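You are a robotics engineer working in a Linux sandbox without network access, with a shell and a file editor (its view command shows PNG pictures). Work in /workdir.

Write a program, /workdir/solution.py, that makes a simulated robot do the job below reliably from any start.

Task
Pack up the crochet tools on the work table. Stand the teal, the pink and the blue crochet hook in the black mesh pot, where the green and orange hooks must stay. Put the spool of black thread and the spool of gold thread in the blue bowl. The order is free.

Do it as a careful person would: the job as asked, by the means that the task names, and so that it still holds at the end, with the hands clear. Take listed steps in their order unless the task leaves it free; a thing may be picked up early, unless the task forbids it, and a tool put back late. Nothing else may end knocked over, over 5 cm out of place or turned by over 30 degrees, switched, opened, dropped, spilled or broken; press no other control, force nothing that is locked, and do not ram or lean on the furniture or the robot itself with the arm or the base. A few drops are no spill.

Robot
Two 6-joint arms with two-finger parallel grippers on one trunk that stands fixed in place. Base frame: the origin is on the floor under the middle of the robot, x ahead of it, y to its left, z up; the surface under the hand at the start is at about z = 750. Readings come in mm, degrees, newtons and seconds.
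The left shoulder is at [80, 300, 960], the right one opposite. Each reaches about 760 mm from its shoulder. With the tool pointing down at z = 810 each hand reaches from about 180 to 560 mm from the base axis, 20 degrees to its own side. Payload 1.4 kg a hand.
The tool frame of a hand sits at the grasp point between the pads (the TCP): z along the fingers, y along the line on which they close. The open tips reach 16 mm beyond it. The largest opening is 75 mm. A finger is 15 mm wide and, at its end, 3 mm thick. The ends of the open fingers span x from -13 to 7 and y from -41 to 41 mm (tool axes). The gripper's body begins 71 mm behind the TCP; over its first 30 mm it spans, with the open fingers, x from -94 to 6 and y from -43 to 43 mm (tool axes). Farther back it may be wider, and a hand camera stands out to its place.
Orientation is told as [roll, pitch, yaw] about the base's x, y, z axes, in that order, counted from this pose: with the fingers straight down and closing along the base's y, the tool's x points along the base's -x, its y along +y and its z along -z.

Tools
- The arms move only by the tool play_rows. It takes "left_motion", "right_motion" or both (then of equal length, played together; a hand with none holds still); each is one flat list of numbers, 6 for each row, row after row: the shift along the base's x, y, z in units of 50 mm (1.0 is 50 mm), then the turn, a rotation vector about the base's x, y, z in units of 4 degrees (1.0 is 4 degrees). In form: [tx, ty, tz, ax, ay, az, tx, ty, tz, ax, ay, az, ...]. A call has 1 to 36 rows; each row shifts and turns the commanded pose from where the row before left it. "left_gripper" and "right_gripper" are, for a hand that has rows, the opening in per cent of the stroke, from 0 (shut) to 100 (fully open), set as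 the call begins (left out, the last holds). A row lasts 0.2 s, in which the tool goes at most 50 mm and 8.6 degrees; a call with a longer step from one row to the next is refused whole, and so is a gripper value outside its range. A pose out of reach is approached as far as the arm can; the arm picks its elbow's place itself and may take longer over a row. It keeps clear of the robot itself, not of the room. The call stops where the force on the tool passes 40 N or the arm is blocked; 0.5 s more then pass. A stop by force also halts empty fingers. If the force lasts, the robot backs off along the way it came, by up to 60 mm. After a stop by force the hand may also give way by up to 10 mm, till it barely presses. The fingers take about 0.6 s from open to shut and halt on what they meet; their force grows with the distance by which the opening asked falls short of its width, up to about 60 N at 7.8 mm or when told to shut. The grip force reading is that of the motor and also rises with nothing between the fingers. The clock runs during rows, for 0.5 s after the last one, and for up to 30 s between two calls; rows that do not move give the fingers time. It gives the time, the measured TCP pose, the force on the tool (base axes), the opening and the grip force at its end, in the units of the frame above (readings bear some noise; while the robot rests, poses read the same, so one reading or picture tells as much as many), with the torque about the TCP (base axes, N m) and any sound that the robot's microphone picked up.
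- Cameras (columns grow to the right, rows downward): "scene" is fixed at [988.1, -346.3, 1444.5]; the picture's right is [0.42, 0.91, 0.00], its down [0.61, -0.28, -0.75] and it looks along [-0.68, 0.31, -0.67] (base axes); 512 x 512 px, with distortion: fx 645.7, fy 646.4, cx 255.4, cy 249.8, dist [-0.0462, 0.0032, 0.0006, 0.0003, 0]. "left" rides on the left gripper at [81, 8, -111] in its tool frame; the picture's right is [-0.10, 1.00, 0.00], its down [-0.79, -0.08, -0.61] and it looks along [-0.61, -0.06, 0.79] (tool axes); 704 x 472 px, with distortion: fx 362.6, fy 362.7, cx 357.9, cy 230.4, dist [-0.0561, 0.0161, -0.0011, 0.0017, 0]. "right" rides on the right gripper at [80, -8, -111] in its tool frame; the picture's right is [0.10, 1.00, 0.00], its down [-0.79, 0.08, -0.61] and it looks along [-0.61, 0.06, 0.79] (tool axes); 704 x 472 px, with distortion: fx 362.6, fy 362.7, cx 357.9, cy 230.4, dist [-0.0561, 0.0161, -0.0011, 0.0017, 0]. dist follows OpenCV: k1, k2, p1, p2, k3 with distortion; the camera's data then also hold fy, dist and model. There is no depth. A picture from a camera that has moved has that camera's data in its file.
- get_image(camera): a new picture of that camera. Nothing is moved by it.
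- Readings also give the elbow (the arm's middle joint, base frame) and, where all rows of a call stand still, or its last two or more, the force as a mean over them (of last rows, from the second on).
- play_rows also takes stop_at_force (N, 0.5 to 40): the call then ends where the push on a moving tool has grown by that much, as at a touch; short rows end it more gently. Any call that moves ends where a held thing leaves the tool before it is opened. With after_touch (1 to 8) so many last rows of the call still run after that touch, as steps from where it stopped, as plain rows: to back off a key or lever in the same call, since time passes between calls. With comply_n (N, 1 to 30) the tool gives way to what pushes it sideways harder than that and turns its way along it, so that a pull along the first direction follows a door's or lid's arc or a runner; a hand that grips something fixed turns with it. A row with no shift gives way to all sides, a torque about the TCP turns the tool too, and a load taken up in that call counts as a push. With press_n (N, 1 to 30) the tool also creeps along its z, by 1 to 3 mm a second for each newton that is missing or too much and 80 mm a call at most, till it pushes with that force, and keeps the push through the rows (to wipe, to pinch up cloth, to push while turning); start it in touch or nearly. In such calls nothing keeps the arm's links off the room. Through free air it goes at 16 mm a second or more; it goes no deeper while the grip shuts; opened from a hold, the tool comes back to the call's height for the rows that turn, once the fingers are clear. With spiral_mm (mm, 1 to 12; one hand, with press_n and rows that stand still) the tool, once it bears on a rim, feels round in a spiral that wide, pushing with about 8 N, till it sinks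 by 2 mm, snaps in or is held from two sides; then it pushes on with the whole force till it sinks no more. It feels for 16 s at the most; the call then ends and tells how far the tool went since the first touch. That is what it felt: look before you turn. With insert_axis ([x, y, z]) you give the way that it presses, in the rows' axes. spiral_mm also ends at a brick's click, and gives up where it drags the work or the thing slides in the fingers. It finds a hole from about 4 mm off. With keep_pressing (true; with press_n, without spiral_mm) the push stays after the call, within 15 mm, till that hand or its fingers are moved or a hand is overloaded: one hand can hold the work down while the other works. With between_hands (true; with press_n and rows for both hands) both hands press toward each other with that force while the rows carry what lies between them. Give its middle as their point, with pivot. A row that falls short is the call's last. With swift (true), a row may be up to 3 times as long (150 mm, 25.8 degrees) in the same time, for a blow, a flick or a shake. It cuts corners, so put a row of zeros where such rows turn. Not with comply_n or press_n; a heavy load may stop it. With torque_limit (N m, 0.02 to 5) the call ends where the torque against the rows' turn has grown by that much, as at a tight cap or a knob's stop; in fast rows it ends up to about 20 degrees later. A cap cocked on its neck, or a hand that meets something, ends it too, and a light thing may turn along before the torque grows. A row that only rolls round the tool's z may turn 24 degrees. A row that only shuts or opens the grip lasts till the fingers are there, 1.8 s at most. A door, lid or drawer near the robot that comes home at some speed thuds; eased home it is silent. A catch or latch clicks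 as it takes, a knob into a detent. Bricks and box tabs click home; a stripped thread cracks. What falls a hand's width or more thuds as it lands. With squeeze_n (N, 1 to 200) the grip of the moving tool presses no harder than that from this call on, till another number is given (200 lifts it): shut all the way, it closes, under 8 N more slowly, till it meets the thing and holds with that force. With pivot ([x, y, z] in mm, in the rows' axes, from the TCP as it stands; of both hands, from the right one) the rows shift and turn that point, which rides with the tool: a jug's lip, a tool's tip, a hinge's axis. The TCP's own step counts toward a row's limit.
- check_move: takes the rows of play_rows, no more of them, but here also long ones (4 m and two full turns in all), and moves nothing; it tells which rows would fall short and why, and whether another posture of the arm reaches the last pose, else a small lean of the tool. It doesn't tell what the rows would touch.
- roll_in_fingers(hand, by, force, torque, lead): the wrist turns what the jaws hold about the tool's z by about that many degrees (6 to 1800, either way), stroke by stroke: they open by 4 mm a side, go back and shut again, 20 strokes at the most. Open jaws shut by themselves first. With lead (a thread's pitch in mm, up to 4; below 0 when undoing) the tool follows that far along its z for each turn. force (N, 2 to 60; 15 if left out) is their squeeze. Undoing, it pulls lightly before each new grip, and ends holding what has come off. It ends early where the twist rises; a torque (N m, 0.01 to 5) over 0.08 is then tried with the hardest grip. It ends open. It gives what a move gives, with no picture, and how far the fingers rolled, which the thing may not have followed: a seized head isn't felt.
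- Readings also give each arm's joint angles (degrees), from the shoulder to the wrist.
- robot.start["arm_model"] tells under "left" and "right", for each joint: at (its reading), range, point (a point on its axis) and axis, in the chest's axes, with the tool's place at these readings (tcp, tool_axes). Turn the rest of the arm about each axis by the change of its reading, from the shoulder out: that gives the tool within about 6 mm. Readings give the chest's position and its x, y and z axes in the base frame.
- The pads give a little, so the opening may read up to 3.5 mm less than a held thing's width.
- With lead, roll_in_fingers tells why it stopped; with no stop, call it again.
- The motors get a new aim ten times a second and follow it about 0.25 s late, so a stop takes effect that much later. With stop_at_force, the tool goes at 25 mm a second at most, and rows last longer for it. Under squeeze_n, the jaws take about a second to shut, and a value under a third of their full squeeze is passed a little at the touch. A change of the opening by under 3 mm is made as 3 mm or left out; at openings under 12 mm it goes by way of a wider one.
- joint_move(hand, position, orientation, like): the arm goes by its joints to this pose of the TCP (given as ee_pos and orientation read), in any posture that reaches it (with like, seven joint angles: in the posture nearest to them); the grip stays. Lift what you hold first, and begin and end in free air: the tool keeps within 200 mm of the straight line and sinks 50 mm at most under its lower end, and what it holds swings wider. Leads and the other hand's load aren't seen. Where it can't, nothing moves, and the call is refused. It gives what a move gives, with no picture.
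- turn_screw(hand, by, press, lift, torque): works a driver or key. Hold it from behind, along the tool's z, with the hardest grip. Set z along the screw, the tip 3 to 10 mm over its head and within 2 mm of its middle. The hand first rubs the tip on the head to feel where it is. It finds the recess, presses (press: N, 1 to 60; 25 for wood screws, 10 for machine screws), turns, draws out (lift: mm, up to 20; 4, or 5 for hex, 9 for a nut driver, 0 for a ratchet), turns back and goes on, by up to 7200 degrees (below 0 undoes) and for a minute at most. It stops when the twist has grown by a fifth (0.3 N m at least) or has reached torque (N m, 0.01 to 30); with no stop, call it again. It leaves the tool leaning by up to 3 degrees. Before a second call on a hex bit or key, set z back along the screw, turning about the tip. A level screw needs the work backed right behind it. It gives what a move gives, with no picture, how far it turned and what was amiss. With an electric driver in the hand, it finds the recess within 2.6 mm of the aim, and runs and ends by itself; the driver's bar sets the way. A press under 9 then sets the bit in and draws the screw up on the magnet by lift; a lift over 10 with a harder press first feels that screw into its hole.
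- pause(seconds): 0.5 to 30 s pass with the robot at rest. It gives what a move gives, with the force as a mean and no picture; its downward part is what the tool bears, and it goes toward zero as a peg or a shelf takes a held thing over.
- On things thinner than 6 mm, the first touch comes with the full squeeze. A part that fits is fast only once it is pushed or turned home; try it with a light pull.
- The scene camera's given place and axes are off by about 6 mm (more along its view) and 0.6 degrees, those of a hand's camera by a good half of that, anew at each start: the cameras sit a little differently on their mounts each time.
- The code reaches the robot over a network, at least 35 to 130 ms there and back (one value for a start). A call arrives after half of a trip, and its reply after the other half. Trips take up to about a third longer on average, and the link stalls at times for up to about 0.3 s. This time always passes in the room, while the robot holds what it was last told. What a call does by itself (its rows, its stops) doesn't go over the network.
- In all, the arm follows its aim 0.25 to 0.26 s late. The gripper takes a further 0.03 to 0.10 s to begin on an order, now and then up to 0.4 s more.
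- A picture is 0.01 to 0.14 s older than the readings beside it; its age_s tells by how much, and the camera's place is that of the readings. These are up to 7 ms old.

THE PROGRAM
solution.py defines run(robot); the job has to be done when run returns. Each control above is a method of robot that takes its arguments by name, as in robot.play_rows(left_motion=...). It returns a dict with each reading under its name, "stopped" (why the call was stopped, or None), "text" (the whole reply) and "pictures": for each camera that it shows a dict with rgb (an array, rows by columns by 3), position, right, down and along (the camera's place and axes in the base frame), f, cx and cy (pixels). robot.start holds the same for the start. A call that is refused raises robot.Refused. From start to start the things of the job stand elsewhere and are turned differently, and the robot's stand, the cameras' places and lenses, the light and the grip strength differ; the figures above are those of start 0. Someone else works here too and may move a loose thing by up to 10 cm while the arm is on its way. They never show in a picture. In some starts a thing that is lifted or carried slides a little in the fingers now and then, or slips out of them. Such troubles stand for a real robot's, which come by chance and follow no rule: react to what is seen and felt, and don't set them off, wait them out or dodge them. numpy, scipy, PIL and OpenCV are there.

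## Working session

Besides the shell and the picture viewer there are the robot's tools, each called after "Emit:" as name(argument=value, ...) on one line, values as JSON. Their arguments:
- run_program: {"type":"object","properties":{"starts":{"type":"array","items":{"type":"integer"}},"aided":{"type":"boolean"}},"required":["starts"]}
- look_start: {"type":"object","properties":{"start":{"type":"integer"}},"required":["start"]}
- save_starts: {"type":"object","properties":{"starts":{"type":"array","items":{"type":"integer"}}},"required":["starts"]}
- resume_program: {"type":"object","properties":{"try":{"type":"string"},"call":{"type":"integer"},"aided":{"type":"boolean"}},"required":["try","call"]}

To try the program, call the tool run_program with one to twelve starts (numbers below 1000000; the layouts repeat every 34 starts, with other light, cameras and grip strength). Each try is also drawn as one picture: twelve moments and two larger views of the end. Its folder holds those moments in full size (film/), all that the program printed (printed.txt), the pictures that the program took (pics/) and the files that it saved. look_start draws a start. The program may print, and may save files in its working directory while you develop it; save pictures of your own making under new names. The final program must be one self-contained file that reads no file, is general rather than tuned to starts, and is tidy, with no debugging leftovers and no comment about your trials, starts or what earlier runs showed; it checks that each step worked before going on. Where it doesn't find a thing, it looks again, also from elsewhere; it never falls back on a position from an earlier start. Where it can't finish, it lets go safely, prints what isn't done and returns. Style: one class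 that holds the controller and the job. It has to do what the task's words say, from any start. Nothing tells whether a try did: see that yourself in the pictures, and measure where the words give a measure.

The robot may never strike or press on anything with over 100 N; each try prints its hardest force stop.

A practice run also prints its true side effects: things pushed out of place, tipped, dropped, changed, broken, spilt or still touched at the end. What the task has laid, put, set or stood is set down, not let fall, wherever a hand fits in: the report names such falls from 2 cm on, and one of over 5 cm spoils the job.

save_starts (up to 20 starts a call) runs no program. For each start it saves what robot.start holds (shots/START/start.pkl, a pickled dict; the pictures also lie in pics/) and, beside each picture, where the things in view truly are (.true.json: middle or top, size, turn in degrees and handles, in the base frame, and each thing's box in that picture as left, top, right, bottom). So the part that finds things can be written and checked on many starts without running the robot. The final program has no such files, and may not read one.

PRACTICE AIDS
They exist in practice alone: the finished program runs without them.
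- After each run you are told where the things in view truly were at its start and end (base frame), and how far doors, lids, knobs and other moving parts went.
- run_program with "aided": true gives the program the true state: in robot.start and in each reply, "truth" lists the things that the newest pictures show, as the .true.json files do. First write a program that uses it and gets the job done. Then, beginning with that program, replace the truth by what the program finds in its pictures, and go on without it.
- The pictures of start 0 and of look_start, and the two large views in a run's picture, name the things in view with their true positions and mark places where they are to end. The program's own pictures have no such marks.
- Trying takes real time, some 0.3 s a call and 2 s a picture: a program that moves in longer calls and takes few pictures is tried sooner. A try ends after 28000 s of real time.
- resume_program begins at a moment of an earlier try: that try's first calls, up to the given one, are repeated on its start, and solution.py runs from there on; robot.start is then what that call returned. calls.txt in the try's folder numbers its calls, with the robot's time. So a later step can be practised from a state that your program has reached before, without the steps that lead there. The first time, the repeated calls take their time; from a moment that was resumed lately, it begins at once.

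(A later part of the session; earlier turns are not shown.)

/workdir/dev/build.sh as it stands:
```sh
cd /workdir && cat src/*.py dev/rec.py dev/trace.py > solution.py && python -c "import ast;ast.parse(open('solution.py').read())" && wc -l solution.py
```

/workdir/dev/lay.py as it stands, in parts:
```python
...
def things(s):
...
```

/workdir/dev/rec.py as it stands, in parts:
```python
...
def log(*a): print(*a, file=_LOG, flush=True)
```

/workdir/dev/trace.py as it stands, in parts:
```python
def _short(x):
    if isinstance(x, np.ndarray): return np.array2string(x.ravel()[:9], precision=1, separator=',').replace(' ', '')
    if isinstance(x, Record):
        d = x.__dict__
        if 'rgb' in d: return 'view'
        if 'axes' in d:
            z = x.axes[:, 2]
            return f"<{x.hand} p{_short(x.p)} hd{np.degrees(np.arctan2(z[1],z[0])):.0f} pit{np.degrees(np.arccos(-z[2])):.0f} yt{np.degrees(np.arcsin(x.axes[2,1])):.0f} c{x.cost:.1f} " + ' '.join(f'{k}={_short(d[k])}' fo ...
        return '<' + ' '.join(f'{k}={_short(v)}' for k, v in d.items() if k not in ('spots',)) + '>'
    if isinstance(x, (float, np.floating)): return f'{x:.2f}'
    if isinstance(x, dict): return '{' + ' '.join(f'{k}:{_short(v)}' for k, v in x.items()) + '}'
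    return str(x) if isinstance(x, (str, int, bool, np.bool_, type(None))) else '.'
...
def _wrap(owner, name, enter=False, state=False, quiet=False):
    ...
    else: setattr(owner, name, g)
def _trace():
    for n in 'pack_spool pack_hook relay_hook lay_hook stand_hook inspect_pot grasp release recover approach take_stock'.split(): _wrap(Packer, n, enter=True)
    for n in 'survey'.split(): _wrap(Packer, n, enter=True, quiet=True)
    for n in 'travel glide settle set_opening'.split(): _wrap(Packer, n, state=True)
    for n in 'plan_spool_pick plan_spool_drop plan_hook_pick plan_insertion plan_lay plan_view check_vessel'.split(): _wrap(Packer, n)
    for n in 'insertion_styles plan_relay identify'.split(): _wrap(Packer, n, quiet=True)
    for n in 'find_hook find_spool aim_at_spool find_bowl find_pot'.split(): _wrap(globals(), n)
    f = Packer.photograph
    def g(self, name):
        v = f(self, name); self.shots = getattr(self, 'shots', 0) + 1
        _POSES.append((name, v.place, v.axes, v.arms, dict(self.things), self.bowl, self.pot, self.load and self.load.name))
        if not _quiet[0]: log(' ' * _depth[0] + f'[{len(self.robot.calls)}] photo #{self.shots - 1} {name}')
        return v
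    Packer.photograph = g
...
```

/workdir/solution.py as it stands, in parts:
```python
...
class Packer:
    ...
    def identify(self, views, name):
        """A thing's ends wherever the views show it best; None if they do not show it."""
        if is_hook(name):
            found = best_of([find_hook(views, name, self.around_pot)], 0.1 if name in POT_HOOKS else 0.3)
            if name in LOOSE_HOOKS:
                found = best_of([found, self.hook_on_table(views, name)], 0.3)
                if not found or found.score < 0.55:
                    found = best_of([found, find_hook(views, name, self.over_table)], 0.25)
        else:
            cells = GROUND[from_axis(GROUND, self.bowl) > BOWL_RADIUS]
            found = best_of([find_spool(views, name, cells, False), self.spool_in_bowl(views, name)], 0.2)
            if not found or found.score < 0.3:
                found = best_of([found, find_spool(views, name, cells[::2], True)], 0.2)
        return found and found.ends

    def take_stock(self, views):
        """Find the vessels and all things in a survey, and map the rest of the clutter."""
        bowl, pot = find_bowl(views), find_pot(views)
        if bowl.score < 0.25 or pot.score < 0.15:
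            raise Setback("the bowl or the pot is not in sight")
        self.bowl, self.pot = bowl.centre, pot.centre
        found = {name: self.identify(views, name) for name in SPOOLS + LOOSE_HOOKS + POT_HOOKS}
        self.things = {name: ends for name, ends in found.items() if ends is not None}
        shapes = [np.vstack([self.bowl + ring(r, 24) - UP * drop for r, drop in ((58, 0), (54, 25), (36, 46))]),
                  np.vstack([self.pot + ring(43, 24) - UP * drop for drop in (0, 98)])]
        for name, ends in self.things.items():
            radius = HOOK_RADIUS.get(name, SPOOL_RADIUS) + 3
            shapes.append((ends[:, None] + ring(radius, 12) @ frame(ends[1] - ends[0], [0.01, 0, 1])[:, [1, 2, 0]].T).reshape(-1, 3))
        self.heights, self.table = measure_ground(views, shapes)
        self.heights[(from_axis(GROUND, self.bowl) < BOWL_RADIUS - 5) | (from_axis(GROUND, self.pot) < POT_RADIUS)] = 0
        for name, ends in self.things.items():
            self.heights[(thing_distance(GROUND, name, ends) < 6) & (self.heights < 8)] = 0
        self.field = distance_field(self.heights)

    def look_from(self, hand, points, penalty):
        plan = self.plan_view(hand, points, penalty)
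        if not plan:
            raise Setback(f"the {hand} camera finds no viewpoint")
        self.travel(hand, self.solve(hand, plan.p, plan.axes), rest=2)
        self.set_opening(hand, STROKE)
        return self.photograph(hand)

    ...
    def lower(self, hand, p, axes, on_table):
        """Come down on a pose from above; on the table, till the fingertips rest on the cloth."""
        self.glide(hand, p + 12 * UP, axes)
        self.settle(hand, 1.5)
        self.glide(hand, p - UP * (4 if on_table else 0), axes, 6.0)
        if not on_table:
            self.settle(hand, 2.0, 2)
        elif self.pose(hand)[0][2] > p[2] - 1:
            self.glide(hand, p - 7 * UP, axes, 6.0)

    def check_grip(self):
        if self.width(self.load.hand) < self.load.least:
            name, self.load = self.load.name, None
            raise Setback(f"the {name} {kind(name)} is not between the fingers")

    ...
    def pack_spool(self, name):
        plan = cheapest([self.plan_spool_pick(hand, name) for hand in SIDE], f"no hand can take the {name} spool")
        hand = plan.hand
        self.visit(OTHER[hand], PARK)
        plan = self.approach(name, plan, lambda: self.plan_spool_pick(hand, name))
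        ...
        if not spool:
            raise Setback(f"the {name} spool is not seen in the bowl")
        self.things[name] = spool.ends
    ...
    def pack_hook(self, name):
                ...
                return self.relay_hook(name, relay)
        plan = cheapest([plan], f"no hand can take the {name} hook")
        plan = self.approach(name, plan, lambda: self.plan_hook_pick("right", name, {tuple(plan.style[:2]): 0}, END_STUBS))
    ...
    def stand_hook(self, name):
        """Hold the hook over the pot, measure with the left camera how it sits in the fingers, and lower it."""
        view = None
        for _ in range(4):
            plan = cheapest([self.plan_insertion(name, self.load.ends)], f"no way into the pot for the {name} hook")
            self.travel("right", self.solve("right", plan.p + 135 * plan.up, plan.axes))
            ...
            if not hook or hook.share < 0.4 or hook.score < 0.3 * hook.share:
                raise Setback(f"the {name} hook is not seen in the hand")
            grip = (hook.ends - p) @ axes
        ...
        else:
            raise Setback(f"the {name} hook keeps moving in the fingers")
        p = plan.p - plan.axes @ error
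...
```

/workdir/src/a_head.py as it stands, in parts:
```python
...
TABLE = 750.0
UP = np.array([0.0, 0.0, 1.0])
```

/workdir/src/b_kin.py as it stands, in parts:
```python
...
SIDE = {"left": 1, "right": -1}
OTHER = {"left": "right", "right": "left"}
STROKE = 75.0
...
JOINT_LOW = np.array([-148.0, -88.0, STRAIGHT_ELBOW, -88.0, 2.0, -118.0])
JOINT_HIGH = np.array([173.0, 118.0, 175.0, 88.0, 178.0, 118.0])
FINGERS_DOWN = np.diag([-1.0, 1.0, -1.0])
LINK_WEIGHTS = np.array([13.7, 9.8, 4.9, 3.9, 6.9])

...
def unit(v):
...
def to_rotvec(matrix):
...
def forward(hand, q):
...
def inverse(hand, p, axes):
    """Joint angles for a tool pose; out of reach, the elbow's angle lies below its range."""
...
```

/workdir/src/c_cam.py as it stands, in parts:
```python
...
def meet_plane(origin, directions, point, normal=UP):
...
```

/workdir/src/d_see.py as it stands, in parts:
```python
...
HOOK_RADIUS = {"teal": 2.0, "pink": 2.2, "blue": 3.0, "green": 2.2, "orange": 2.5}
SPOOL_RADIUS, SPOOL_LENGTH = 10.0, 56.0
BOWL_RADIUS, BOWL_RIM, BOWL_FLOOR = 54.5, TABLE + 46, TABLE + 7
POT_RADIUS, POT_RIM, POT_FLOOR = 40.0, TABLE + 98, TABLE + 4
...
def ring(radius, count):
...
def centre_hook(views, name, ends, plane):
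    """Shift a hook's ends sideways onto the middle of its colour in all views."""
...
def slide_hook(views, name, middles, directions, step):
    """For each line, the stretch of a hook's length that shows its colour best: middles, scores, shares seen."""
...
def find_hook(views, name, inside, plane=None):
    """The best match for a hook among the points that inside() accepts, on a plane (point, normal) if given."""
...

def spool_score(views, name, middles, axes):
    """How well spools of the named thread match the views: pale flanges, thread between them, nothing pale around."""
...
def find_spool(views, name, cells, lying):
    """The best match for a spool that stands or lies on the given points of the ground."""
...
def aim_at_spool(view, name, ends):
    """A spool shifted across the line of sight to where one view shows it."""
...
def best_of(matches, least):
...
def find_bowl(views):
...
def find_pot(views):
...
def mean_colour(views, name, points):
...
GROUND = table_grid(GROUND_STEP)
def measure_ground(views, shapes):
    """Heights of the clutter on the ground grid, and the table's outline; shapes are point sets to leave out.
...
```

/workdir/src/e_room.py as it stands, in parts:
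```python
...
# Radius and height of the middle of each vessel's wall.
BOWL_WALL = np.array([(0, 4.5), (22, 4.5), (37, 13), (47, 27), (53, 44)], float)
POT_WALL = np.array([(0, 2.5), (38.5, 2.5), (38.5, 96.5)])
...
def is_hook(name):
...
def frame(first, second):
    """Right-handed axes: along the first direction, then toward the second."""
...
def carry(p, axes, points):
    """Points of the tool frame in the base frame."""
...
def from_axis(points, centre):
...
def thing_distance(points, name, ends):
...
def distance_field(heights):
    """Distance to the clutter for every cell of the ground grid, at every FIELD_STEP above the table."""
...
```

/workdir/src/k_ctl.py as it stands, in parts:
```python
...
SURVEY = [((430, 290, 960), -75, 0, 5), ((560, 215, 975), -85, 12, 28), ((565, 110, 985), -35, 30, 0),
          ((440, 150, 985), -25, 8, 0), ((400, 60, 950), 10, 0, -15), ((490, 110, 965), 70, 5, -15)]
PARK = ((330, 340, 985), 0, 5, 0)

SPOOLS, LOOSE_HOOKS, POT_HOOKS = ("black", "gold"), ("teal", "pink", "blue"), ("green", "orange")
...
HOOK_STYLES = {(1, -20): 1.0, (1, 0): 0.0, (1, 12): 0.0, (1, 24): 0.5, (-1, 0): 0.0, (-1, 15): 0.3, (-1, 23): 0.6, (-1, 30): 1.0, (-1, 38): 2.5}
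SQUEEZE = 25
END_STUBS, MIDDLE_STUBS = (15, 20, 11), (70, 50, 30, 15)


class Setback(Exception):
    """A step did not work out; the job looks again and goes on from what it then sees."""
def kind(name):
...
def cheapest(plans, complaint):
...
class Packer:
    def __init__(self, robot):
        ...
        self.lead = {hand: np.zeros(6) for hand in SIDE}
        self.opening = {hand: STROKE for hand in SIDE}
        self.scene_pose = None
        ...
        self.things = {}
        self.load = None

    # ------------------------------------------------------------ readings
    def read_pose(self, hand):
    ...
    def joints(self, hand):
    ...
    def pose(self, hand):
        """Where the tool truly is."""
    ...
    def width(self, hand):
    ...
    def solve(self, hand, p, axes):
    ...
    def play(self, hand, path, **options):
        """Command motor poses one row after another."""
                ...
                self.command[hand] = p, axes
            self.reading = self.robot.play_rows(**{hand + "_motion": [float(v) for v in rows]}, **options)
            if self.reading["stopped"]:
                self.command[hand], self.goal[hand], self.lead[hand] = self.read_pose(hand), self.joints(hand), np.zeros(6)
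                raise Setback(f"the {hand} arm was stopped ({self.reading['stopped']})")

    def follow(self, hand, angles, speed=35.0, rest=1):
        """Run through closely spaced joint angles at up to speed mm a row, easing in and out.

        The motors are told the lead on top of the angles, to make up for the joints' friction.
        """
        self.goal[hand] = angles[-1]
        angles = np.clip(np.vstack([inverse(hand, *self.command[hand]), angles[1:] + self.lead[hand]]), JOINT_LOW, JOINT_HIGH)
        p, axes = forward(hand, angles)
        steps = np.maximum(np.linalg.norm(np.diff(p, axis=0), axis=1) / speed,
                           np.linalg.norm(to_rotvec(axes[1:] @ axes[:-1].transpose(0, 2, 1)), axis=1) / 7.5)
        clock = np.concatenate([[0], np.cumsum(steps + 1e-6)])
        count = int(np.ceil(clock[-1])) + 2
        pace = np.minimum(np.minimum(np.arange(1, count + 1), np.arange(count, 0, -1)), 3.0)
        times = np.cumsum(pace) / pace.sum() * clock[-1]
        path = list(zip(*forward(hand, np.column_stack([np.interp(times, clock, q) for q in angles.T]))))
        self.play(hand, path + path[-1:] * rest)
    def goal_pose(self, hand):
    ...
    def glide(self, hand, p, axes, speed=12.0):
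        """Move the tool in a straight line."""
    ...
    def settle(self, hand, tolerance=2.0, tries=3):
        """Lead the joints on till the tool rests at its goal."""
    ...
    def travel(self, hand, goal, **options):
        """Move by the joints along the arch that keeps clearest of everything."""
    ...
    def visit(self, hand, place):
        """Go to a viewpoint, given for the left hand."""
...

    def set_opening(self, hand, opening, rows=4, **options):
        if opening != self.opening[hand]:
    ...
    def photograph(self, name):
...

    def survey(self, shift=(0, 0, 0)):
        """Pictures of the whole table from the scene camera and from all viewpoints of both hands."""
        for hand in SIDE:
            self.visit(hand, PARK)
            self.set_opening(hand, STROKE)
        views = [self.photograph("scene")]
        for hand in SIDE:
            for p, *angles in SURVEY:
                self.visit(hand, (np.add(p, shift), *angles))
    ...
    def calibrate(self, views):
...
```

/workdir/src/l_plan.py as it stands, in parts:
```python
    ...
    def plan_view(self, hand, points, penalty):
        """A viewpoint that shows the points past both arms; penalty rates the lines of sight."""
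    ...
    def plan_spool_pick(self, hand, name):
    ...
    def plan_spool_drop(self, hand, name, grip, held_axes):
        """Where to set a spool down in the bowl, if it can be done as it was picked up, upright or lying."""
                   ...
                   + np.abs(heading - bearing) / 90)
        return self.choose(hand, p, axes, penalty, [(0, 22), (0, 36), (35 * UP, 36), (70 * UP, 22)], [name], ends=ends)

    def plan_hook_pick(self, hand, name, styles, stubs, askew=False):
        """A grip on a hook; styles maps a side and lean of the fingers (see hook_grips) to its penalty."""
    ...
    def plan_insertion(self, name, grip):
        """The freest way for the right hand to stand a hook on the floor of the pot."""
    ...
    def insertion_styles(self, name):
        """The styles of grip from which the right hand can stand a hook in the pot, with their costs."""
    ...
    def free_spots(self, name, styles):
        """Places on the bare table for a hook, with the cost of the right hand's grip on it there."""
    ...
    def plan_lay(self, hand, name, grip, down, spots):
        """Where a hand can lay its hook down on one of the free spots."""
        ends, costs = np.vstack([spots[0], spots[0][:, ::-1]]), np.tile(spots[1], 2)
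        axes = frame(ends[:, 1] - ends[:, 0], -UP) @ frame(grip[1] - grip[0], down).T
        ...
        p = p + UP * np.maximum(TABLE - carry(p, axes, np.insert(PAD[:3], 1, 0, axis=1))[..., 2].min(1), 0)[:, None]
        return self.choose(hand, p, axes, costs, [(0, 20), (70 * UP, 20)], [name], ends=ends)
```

```bash
cd /workdir && python - <<'EOF'
import re
def sub(f, a, b, n=1):
    s = open(f).read(); assert s.count(a) >= 1, (f, a); open(f, 'w').write(s.replace(a, b) if n == 0 else s.replace(a, b, n))
f = 'src/k_ctl.py'
sub('src/b_kin.py', "LINK_WEIGHTS =", "FRICTION = np.array([0.18, 0.45, 0.3, 0.2, 0.2, 0.22])\nLINK_WEIGHTS =")
sub(f, "PARK = (", "SURVEY_SHIFTS = [(0, 0, 0), (-25, 20, 10), (-10, -25, -15)]\nPARK = (")
sub(f, "SQUEEZE = 25\n", "")
sub(f, "END_STUBS, MIDDLE_STUBS = (15, 20, 11), (70, 50, 30, 15)\n", "END_STUBS, MIDDLE_STUBS = (15, 20, 11), (70, 50, 30, 15)\nSQUEEZE = 25\nMOST_TRIES, MOST_SURVEYS = 7, 18\n")
sub(f, "        self.opening = {hand", "        self.drift = {hand: np.zeros(6) for hand in SIDE}\n        self.opening = {hand")
sub(f, "        self.load = None\n", "        self.tries = dict.fromkeys(SPOOLS + LOOSE_HOOKS, 0)\n        self.load = None\n")
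sub(f, '''            self.reading = self.robot.play_rows(**{hand + "_motion": [float(v) for v in rows]}, **options)
            if self.reading["stopped"]:
                self.command[hand], self.goal[hand], self.lead[hand] = self.read_pose(hand), self.joints(hand), np.zeros(6)
                raise Setback(f"the {hand} arm was stopped ({self.reading['stopped']})")
''', '''            try:
                self.reading = self.robot.play_rows(**{hand + "_motion": [float(v) for v in rows]}, **options)
                trouble = self.reading["stopped"] or "out of reach" in self.reading["text"] and "out of reach"
            except self.robot.Refused as refusal:
                trouble = refusal
            if trouble:
                self.command[hand], self.goal[hand], self.lead[hand] = self.read_pose(hand), self.joints(hand), np.zeros(6)
                raise Setback(f"the {hand} arm's move was cut short ({trouble})")

    def resynchronise(self, hand):
        """Rows are relative, so after a stop the commanded pose is set outright once, in free air."""
        p, axes = forward(hand, self.goal[hand])
        angles = Rotation.from_matrix(axes @ FINGERS_DOWN).as_euler("xyz", degrees=True)
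        try:
            self.reading = self.robot.joint_move(hand=hand, position=p.tolist(), orientation=angles.tolist(),
                                                 like=list(self.reading[hand + "_joint angles"]))
        except self.robot.Refused:
            return
        self.command[hand] = p, axes
''')
sub(f, '''        The motors are told the lead on top of the angles, to make up for the joints' friction.
        """
        self.goal[hand] = angles[-1]
        angles = np.clip(np.vstack([inverse(hand, *self.command[hand]), angles[1:] + self.lead[hand]]), JOINT_LOW, JOINT_HIGH)
''', '''        Against friction, each motor is told a little more than its angle in the direction in which it
        drifts, and the lead that settle() has found on top of that.
        """
        self.goal[hand], told = angles[-1], [inverse(hand, *self.command[hand])]
        for before, after in zip(angles, angles[1:]):
            self.drift[hand] = np.clip(self.drift[hand] + 2 * (after - before), -FRICTION, FRICTION)
            told.append(after + self.drift[hand] + self.lead[hand])
        angles = np.clip(told, JOINT_LOW, JOINT_HIGH)
''')
sub(f, '''    def set_opening(self''', '''    def park(self):
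        for hand in SIDE:
            self.visit(hand, PARK)

    def holds(self, hand):
        return bool(self.load) and self.load.hand == hand

    def set_opening(self''')
sub(f, '''        for hand in SIDE:
            self.visit(hand, PARK)
            self.set_opening(hand, STROKE)
        views = [self.photograph("scene")]
        for hand in SIDE:
''', '''        self.park()
        views = [self.photograph("scene")]
        for hand in SIDE:
            if not self.holds(hand):
                self.set_opening(hand, STROKE)
''')
sub(f, "def survey(self, shift=(0, 0, 0)):", "def survey(self, shift):")
sub('src/e_room.py', "BOWL_WALL = np.array([(0, 4.5), (22, 4.5), (37, 13), (47, 27), (53, 44)], float)", "BOWL_WALL = np.array([(0, 2), (26, 2), (38, 12), (47, 27), (53, 44)], float)")
s = open('src/d_see.py').read()
s = re.sub(r"def mean_colour.*?\n\n\n", "", s, flags=re.S).replace("BOWL_RADIUS, BOWL_RIM, BOWL_FLOOR = 54.5, TABLE + 46, TABLE + 7", "BOWL_RADIUS, BOWL_RIM = 54.5, TABLE + 46")
open('src/d_see.py', 'w').write(s)
EOF
cat > src/m_job.py <<'EOF'
    # ------------------------------------------------------------ what stands where

    def is_packed(self, name):
        ends = self.things.get(name)
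        if ends is None:
            return False
        if not is_hook(name):
            return from_axis(ends.mean(0), self.bowl) < BOWL_RADIUS - 12 and ends[:, 2].mean() < BOWL_RIM + 5
        low, high = ends[np.argsort(ends[:, 2])]
        if high[2] < POT_RIM or low[2] > TABLE + 35:
            return False
        return from_axis(np.array([low, meet_plane(low, high - low, self.pot)]), self.pot).max() < POT_RADIUS + 6

    def over_table(self, points):
        within = (np.abs(points - GROUND.mean((0, 1)))[..., :2] < [320, 495]).all(-1)
        return within & (points[..., 2] > TABLE - 2) & (points[..., 2] < TABLE + 160)

    def around_pot(self, points):
        return (from_axis(points, self.pot) < POT_RADIUS + 25) & self.over_table(points)

    def hook_on_table(self, views, name):
        hook = find_hook(views, name, self.over_table, (UP * (TABLE + HOOK_RADIUS[name]), UP))
        return hook if hook and hook.share > 0.2 and hook.score > 0.45 * hook.share else None

    def spool_in_bowl(self, views, name):
        cells = GROUND[from_axis(GROUND, self.bowl) < BOWL_RADIUS - 12]
        cells = cells + UP * (2.5 + np.interp(from_axis(cells, self.bowl), *BOWL_WALL.T))[:, None]
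        standing = find_spool(views, name, cells[from_axis(cells, self.bowl) < 28], False)
        return best_of([standing, find_spool(views, name, cells, True)], 0.2)

    def identify(self, views, name):
        """A thing's ends wherever the views show it best; None if they do not show it."""
        if is_hook(name):
            found = best_of([find_hook(views, name, self.around_pot)], 0.1 if name in POT_HOOKS else 0.3)
            if name in LOOSE_HOOKS:
                found = best_of([found, self.hook_on_table(views, name)], 0.3)
                if not found or found.score < 0.55:
                    found = best_of([found, find_hook(views, name, self.over_table)], 0.25)
        else:
            cells = GROUND[from_axis(GROUND, self.bowl) > BOWL_RADIUS]
            found = best_of([find_spool(views, name, cells, False), self.spool_in_bowl(views, name)], 0.2)
            if not found or found.score < 0.3:
                found = best_of([found, find_spool(views, name, cells[::2], True)], 0.2)
        return found and found.ends

    def take_stock(self, views):
        """Find the vessels and all things in a survey, and map the rest of the clutter."""
        bowl, pot = find_bowl(views), find_pot(views)
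        if bowl.score < 0.25 or pot.score < 0.15:
            raise Setback("the bowl or the pot is not in sight")
        self.bowl, self.pot = bowl.centre, pot.centre
        loose = [name for name in SPOOLS + LOOSE_HOOKS + POT_HOOKS if not self.load or name != self.load.name]
        found = {name: self.identify(views, name) for name in loose}
        self.things = {name: ends for name, ends in found.items() if ends is not None}
        shapes = [np.vstack([self.bowl + ring(r, 24) - UP * drop for r, drop in ((58, 0), (54, 25), (36, 46))]),
                  np.vstack([self.pot + ring(43, 24) - UP * drop for drop in (0, 98)])]
        for name, ends in self.things.items():
            radius = HOOK_RADIUS.get(name, SPOOL_RADIUS) + 3
            shapes.append((ends[:, None] + ring(radius, 12) @ frame(ends[1] - ends[0], [0.01, 0, 1])[:, [1, 2, 0]].T).reshape(-1, 3))
        self.heights, self.table = measure_ground(views, shapes)
        self.heights[(from_axis(GROUND, self.bowl) < BOWL_RADIUS - 5) | (from_axis(GROUND, self.pot) < POT_RADIUS)] = 0
        for name, ends in self.things.items():
            self.heights[(thing_distance(GROUND, name, ends) < 6) & (self.heights < 8)] = 0
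        self.field = distance_field(self.heights)

    def look_from(self, hand, points, penalty):
        plan = cheapest([self.plan_view(hand, points, penalty)], f"the {hand} camera finds no viewpoint")
        self.travel(hand, self.solve(hand, plan.p, plan.axes), rest=2)
        self.set_opening(hand, STROKE)
        return self.photograph(hand)

    def check_vessel(self, views, name):
        """See that a vessel stands where it is thought to, and align each view that shows it well with it."""
        find, centre = (find_pot, self.pot) if name == "pot" else (find_bowl, self.bowl)
        shifts = [centre - found.centre if found.score > 0.15 else np.full(3, np.inf) for found in (find([view]) for view in views)]
        agreeing = [(view, shift) for view, shift in zip(views, shifts) if np.linalg.norm(shift) < 9]
        if not agreeing:
            raise Setback(f"the {name} is not where it was")
        for view, shift in agreeing:
            view.place = view.place + shift

    def inspect_bowl(self, hand):
        """Find the spools in the bowl anew."""
        self.visit(OTHER[hand], PARK)
        view = self.look_from(hand, self.bowl + ring(BOWL_RADIUS, 8), lambda sight: 8 * np.abs(sight[:, 2] + 0.85))
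        views = [view, self.photograph("scene")]
        self.check_vessel(views, "bowl")
        for name in SPOOLS:
            if self.is_packed(name) or name not in self.things:
                self.note(name, self.spool_in_bowl(views, name))

    def inspect_pot(self):
        """Find the hooks in the pot anew."""
        points = np.vstack([self.pot + ring(POT_RADIUS, 6), self.pot + 40 * UP, self.pot - 90 * UP])
        views = [self.look_from("right", points, lambda sight: 10 * (1 + sight[:, 2]))]
        first = unit(self.pot - views[0].place)
        views += [self.look_from("left", points, lambda sight: 6 * np.abs(sight @ first - 0.6)), self.photograph("scene")]
        self.check_vessel(views, "pot")
        for name in HOOK_RADIUS:
            if self.is_packed(name) or name not in self.things:
                self.note(name, best_of([find_hook(views, name, self.around_pot)], 0.15))

    def note(self, name, match):
        self.things.pop(name, None)
        if match:
            self.things[name] = match.ends

    # ------------------------------------------------------------ picking up and letting go

    def hover(self, name, plan):
        hand = plan.hand
        self.travel(hand, self.solve(hand, plan.p + UP * (70 if is_hook(name) else 35), plan.axes))
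        self.settle(hand, 3.0, 2)

    def look_again(self, view, name):
        """Correct a thing's place from one close view."""
        expected = self.things[name]
        if not is_hook(name):
            match = best_of([aim_at_spool(view, name, expected)], 0.2)
        elif expected[:, 2].max() > TABLE + 8:
            match = best_of([aim_at_hook(view, name, expected)], 0.15)
        else:
            match = self.hook_on_table([view], name)
        if not match:
            raise Setback(f"the {name} {kind(name)} is not where it was")
        self.things[name] = match.ends
        for other in LOOSE_HOOKS:
            if other != name and other in self.things and self.things[other][:, 2].max() < TABLE + 8:
                hook = self.hook_on_table([view], other)
                if hook and hook.share > 0.4:
                    self.things[other] = hook.ends

    def approach(self, name, plan, replan):
        """Hover over a thing and look at it; the plan as corrected by that, or None if it has to be made anew."""
        hand, expected = plan.hand, self.things[name]
        self.set_opening(hand, STROKE if is_hook(name) else 60)
        self.hover(name, plan)
        self.look_again(self.photograph(hand), name)
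        if np.linalg.norm(self.things[name].mean(0) - expected.mean(0)) > 15:
            return None
        better = replan()
        if better and (np.linalg.norm(better.p - plan.p) > 15 or np.linalg.norm(to_rotvec(better.axes @ plan.axes.T)) > 10):
            self.hover(name, better)
        return better

    def lower(self, plan):
        """Come down on a pose from above; on the table, till the fingertips rest on the cloth."""
        hand, p, axes = plan.hand, plan.p, plan.axes
        self.glide(hand, p + 12 * UP, axes)
        self.settle(hand, 2.0, 2)
        if not plan.on_table:
            self.glide(hand, p, axes, 6.0)
            self.settle(hand, 2.0, 2)
            return
        for depth in (2, 5, 8, 11):
            before = self.pose(hand)[0][2]
            self.glide(hand, p - depth * UP, axes, 6.0)
            height = self.pose(hand)[0][2]
            if height > before - 1.2 and height < p[2] + 1:
                break

    def check_grip(self):
        if self.width(self.load.hand) < self.load.least:
            raise Setback(f"the {self.load.name} {kind(self.load.name)} is not between the fingers")

    def grasp(self, name, plan, spots=None):
        """Take a thing and lift it; with spots, it is only to be laid down again on one of them."""
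        hand = plan.hand
        self.set_opening(hand, plan.opening)
        self.lower(plan)
        self.load = Record(hand=hand, name=name, ends=plan.grip, plan=plan, spots=spots, tries=0, least=0.7 if is_hook(name) else 10)
        del self.things[name]
        self.set_opening(hand, 0, 7, squeeze_n=SQUEEZE)
        self.check_grip()
        self.lead[hand] = np.zeros(6)
        self.glide(hand, plan.p + 70 * UP, plan.axes)
        self.check_grip()

    def release(self, opening, retreat):
        hand, name = self.load.hand, self.load.name
        self.things[name] = carry(*self.pose(hand), self.load.ends)
        self.load = None
        self.set_opening(hand, opening, 5)
        p, axes = self.goal_pose(hand)
        self.glide(hand, p + retreat, axes, 8.0)

    def put_down(self, plan):
        """Set the load down on the table."""
        self.travel(plan.hand, self.solve(plan.hand, plan.p + 70 * UP, plan.axes))
        self.check_grip()
        self.lower(plan)
        self.release(plan.opening, 75 * UP)

    # ------------------------------------------------------------ spools

    def take_spool(self, name):
        plans = [self.plan_spool_pick(hand, name) for hand in SIDE]
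        for plan in filter(None, plans):
            drop = self.plan_spool_drop(plan.hand, name, plan.grip, plan.axes)
            plan.cost += drop.cost / 2 if drop else 30
        plan = cheapest(plans, f"no hand can take the {name} spool")
        better = self.approach(name, plan, lambda: self.plan_spool_pick(plan.hand, name))
        if better:
            self.grasp(name, better)

    def place_spool(self):
        hand, name = self.load.hand, self.load.name
        drop = cheapest([self.plan_spool_drop(hand, name, self.load.ends, self.load.plan.axes)], f"no way into the bowl for the {name} spool")
        self.travel(hand, self.solve(hand, drop.p + 70 * UP, drop.axes))
        self.check_grip()
        self.check_vessel([self.photograph(hand), self.photograph("scene")], "bowl")
        self.lower(drop)
        self.check_grip()
        self.release(36, 70 * UP)
        self.inspect_bowl(hand)
        if not self.is_packed(name):
            raise Setback(f"the {name} spool is not seen in the bowl")

    # ------------------------------------------------------------ hooks

    def take_hook(self, name):
        """Take a hook by its end with the right hand, or else take it so as to lay it where that can be done."""
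        styles = self.insertion_styles(name)
        if not styles:
            raise Setback(f"no way into the pot for the {name} hook")
        plan, spots = self.plan_hook_pick("right", name, styles, END_STUBS), None
        if not plan or plan.cost > min(styles.values()) + 7:
            free = self.free_spots(name, styles)
            relay = self.plan_relay(name, free)
            if relay and (not plan or relay.cost + 3 < plan.cost):
                plan, spots = relay, free
        plan = cheapest([plan], f"no hand can take the {name} hook")
        better = self.approach(name, plan, lambda: self.plan_hook_pick(
            plan.hand, name, {tuple(plan.style[:2]): 0}, MIDDLE_STUBS if spots else END_STUBS, askew=bool(spots)))
        if better:
            self.grasp(name, better, spots)

    def measure_grip(self, view):
        """Find how the hook sits between the fingers; gives how far its tip is from where it was thought to be."""
        name, (p, axes) = self.load.name, self.pose("right")
        self.check_vessel([view], "pot")
        hook = find_hook([view], name, lambda points: np.linalg.norm(points - p, axis=-1) < 160, (p, axes[:, 1]))
        if not hook or hook.share < 0.3 or hook.score < 0.25 * hook.share:
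            raise Setback(f"the {name} hook is not seen in the hand")
        grip = (hook.ends - p) @ axes
        before, self.load.ends = self.load.ends, grip[np.argsort(np.linalg.norm(grip, axis=1))]
        return self.load.ends[1] - before[1]

    def stand_hook(self):
        """Hold the hook over the pot, measure with the left camera how it sits in the fingers, and lower it."""
        name = self.load.name
        for _ in range(4):
            plan = cheapest([self.plan_insertion(name, self.load.ends)], f"no way into the pot for the {name} hook")
            self.travel("right", self.solve("right", plan.p + 135 * plan.up, plan.axes))
            self.settle("right", 2.0)
            self.check_grip()
            p, axes = self.pose("right")
            ends, normal = carry(p, axes, self.load.ends), axes[:, 1]
            points = np.vstack([np.linspace(ends[0] * 0.7 + ends[1] * 0.3, ends[1] - 15 * plan.up, 6), self.pot + ring(POT_RADIUS, 4)])
            error = self.measure_grip(self.look_from(
                "left", points, lambda sight: 8 * (1 - np.abs(sight @ normal)) ** 2 + 6 * np.maximum(sight[:, 2] + 0.45, 0)))
            if np.linalg.norm(error) > 8:
                continue
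            p = plan.p - axes @ error
            for rise in (108, 75):
                self.glide("right", p + rise * plan.up, plan.axes)
                self.settle("right", 2.0, 2)
            error = self.measure_grip(self.photograph("left"))
            if np.linalg.norm(np.cross(axes @ error, plan.up)) < 8:
                break
            self.glide("right", p + 145 * plan.up, plan.axes)
        else:
            raise Setback(f"the {name} hook keeps moving in the fingers")
        self.glide("right", p + 12 * plan.up, plan.axes)
        self.settle("right", 2.0, 2)
        self.glide("right", p, plan.axes, 6.0)
        self.check_grip()
        self.release(24, plan.retreat)
        self.inspect_pot()
        if not self.is_packed(name):
            raise Setback(f"the {name} hook is not seen standing in the pot")

    # ------------------------------------------------------------ the job

    def deliver(self):
        """Bring the load to where it belongs; after several failures, back to the table."""
        load = self.load
        load.tries += 1
        self.check_grip()
        if load.spots:
            self.put_down(self.plan_lay(load.hand, load.name, load.plan.grip, load.plan.down, load.spots) or load.plan)
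        elif load.tries > 3:
            self.put_down(load.plan)
        elif is_hook(load.name):
            self.stand_hook()
        else:
            self.place_spool()

    def pending(self):
        return [name for name in self.tries if not self.is_packed(name) and self.tries[name] < MOST_TRIES]

    def pack(self):
        """Pack all that is in sight, then check the bowl and the pot."""
        while True:
            if self.load:
                self.deliver()
            self.park()
            names = [name for name in self.pending() if name in self.things]
            if not names:
                break
            name = min(names, key=lambda name: self.tries[name] // 2)
            self.tries[name] += 1
            (self.take_hook if is_hook(name) else self.take_spool)(name)
        self.inspect_bowl("right")
        self.inspect_pot()
        for name in self.pending():
            self.tries[name] += 2
        if self.pending():
            raise Setback("not seen in its place: " + ", ".join(f"the {name} {kind(name)}" for name in self.pending()))

    def recover(self):
        """Bring both hands clear, keeping hold of what is still held."""
        if self.load:
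            hand = self.load.hand
            self.play(hand, [self.command[hand]] * 5)
            if self.width(hand) < self.load.least:
                opening, self.load = self.load.plan.opening, None
                self.set_opening(hand, opening)
        for hand in SIDE:
            p, axes = self.goal_pose(hand)
            lowest = carry(p, axes, self.load.ends)[:, 2].min() if self.holds(hand) else p[2]
            if lowest < POT_RIM + 20:
                self.lead[hand] = np.zeros(6)
                self.glide(hand, p + UP * min(POT_RIM + 35 - lowest, 130 if self.holds(hand) else 70), axes)
            self.visit(hand, PARK)
            self.resynchronise(hand)

    def work(self):
        """Survey and pack till all is done; after a setback, start over from what a new survey shows."""
        for attempt in range(MOST_SURVEYS):
            try:
                if attempt:
                    self.recover()
                views = self.survey(SURVEY_SHIFTS[attempt % len(SURVEY_SHIFTS)])
                if not self.own_view:
                    self.calibrate(views)
                self.take_stock(views)
                self.pack()
                break
            except Setback as setback:
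                print(f"Looking again, because {setback}.")
        self.finish()

    def finish(self):
        try:
            if self.load:
                self.recover()
            if self.load:
                self.put_down(self.load.plan)
            self.park()
        except Setback as setback:
            print(f"The hands could not be brought clear: {setback}.")
        left = [f"the {name} {kind(name)}" for name in SPOOLS + LOOSE_HOOKS + POT_HOOKS if not self.is_packed(name)]
        print(f"Not done, or not seen in its place: {', '.join(left)}." if left else "All is packed.")
EOF
python - <<'EOF'
def sub(f, a, b):
    s = open(f).read(); assert s.count(a) == 1, (f, a, s.count(a)); open(f, 'w').write(s.replace(a, b))
sub('/workdir/src/d_see.py', "def spool_score(", '''def aim_at_hook(view, name, ends):
    """A hook shifted across the line of sight to where one view shows it."""
    ends = centre_hook([view], name, ends, None)
    direction = unit(ends[1:] - ends[:1])
    _, score, share = slide_hook([view], name, ends.mean(0)[None], direction, 2.0)
    return Record(ends=ends, score=score[0], share=share[0])


def spool_score(''')
f = '/workdir/src/l_plan.py'
sub(f, "(70 * UP, 22)], [name], ends=ends)", "(70 * UP, 22)], [name],\n                           ends=ends, on_table=np.zeros(len(p), bool))")
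sub(f, "[(0, 20), (70 * UP, 20)], [name], ends=ends)", '''[(0, 20), (70 * UP, 20)], [name],
                           ends=ends, opening=np.full(len(p), 20), on_table=np.ones(len(p), bool))

    def plan_relay(self, name, spots):
        """A grip with which a hand can move a hook to one of the free spots."""
        plans = []
        for hand in SIDE:
            for style, penalty in HOOK_STYLES.items():
                plan = self.plan_hook_pick(hand, name, {style: penalty}, MIDDLE_STUBS, askew=True)
                lay = plan and self.plan_lay(hand, name, plan.grip, plan.down, spots)
                if lay:
                    plan.cost += lay.cost
                    plans.append(plan)
        return min(plans, key=lambda plan: plan.cost, default=None)''')
sub(f, '''        ends, costs = np.vstack([spots[0], spots[0][:, ::-1]])''', '''        if not len(spots[0]):
            return None
        ends, costs = np.vstack([spots[0], spots[0][:, ::-1]])''')
f = '/workdir/dev/trace.py'
sub(f, "'pack_spool pack_hook relay_hook lay_hook stand_hook inspect_pot grasp release recover approach take_stock'", "'take_spool place_spool take_hook put_down stand_hook inspect_pot inspect_bowl grasp release recover approach take_stock'")
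sub(f, "plan_lay plan_view check_vessel'", "plan_lay plan_view measure_grip'")
sub(f, "aim_at_spool find_bowl", "aim_at_spool aim_at_hook find_bowl")
sub(f, "np.arccos(-z[2])", "np.arccos(np.clip(-z[2],-1,1))")
sub(f, "if isinstance(x, dict): return", "if isinstance(x, dict) and len(x) > 3: return '.'\n    if isinstance(x, dict): return")
sub(f, "for n in 'travel glide", "for n in 'park'.split(): _wrap(Packer, n, quiet=True, state=False)\n    for n in 'check_grip check_vessel play'.split(): _catch(n)\n    for n in 'travel glide")
sub(f, "def _trace():", '''def _catch(name):
    f = getattr(Packer, name)
    def g(self, *a, **k):
        try: return f(self, *a, **k)
        except Setback as e: log(f'!!! [{len(self.robot.calls)}] {name}: {e}'); e.told = 1; raise
    setattr(Packer, name, g)
def _trace():''')
EOF
sh dev/build.sh
cat > dev/brief.sh <<'EOF'
# key events of the runs given
for d in "$@"; do echo "== $d"; grep -E '!!!|^\[[0-9]+\] (take_spool|take_hook|put_down|survey)|Traceback|Error|^real' $d/log.txt | cut -c1-170 | sed -E 's/^\[([0-9]+)\] take_(spool|hook) /\1:/; s/^\[([0-9]+)\] put_down.*/\1:LAY/; s/^\[([0-9]+)\] survey.*/\1:SURVEY/' | tr '\n' ' '; echo; done
EOF
```

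```text
1656 solution.py
```

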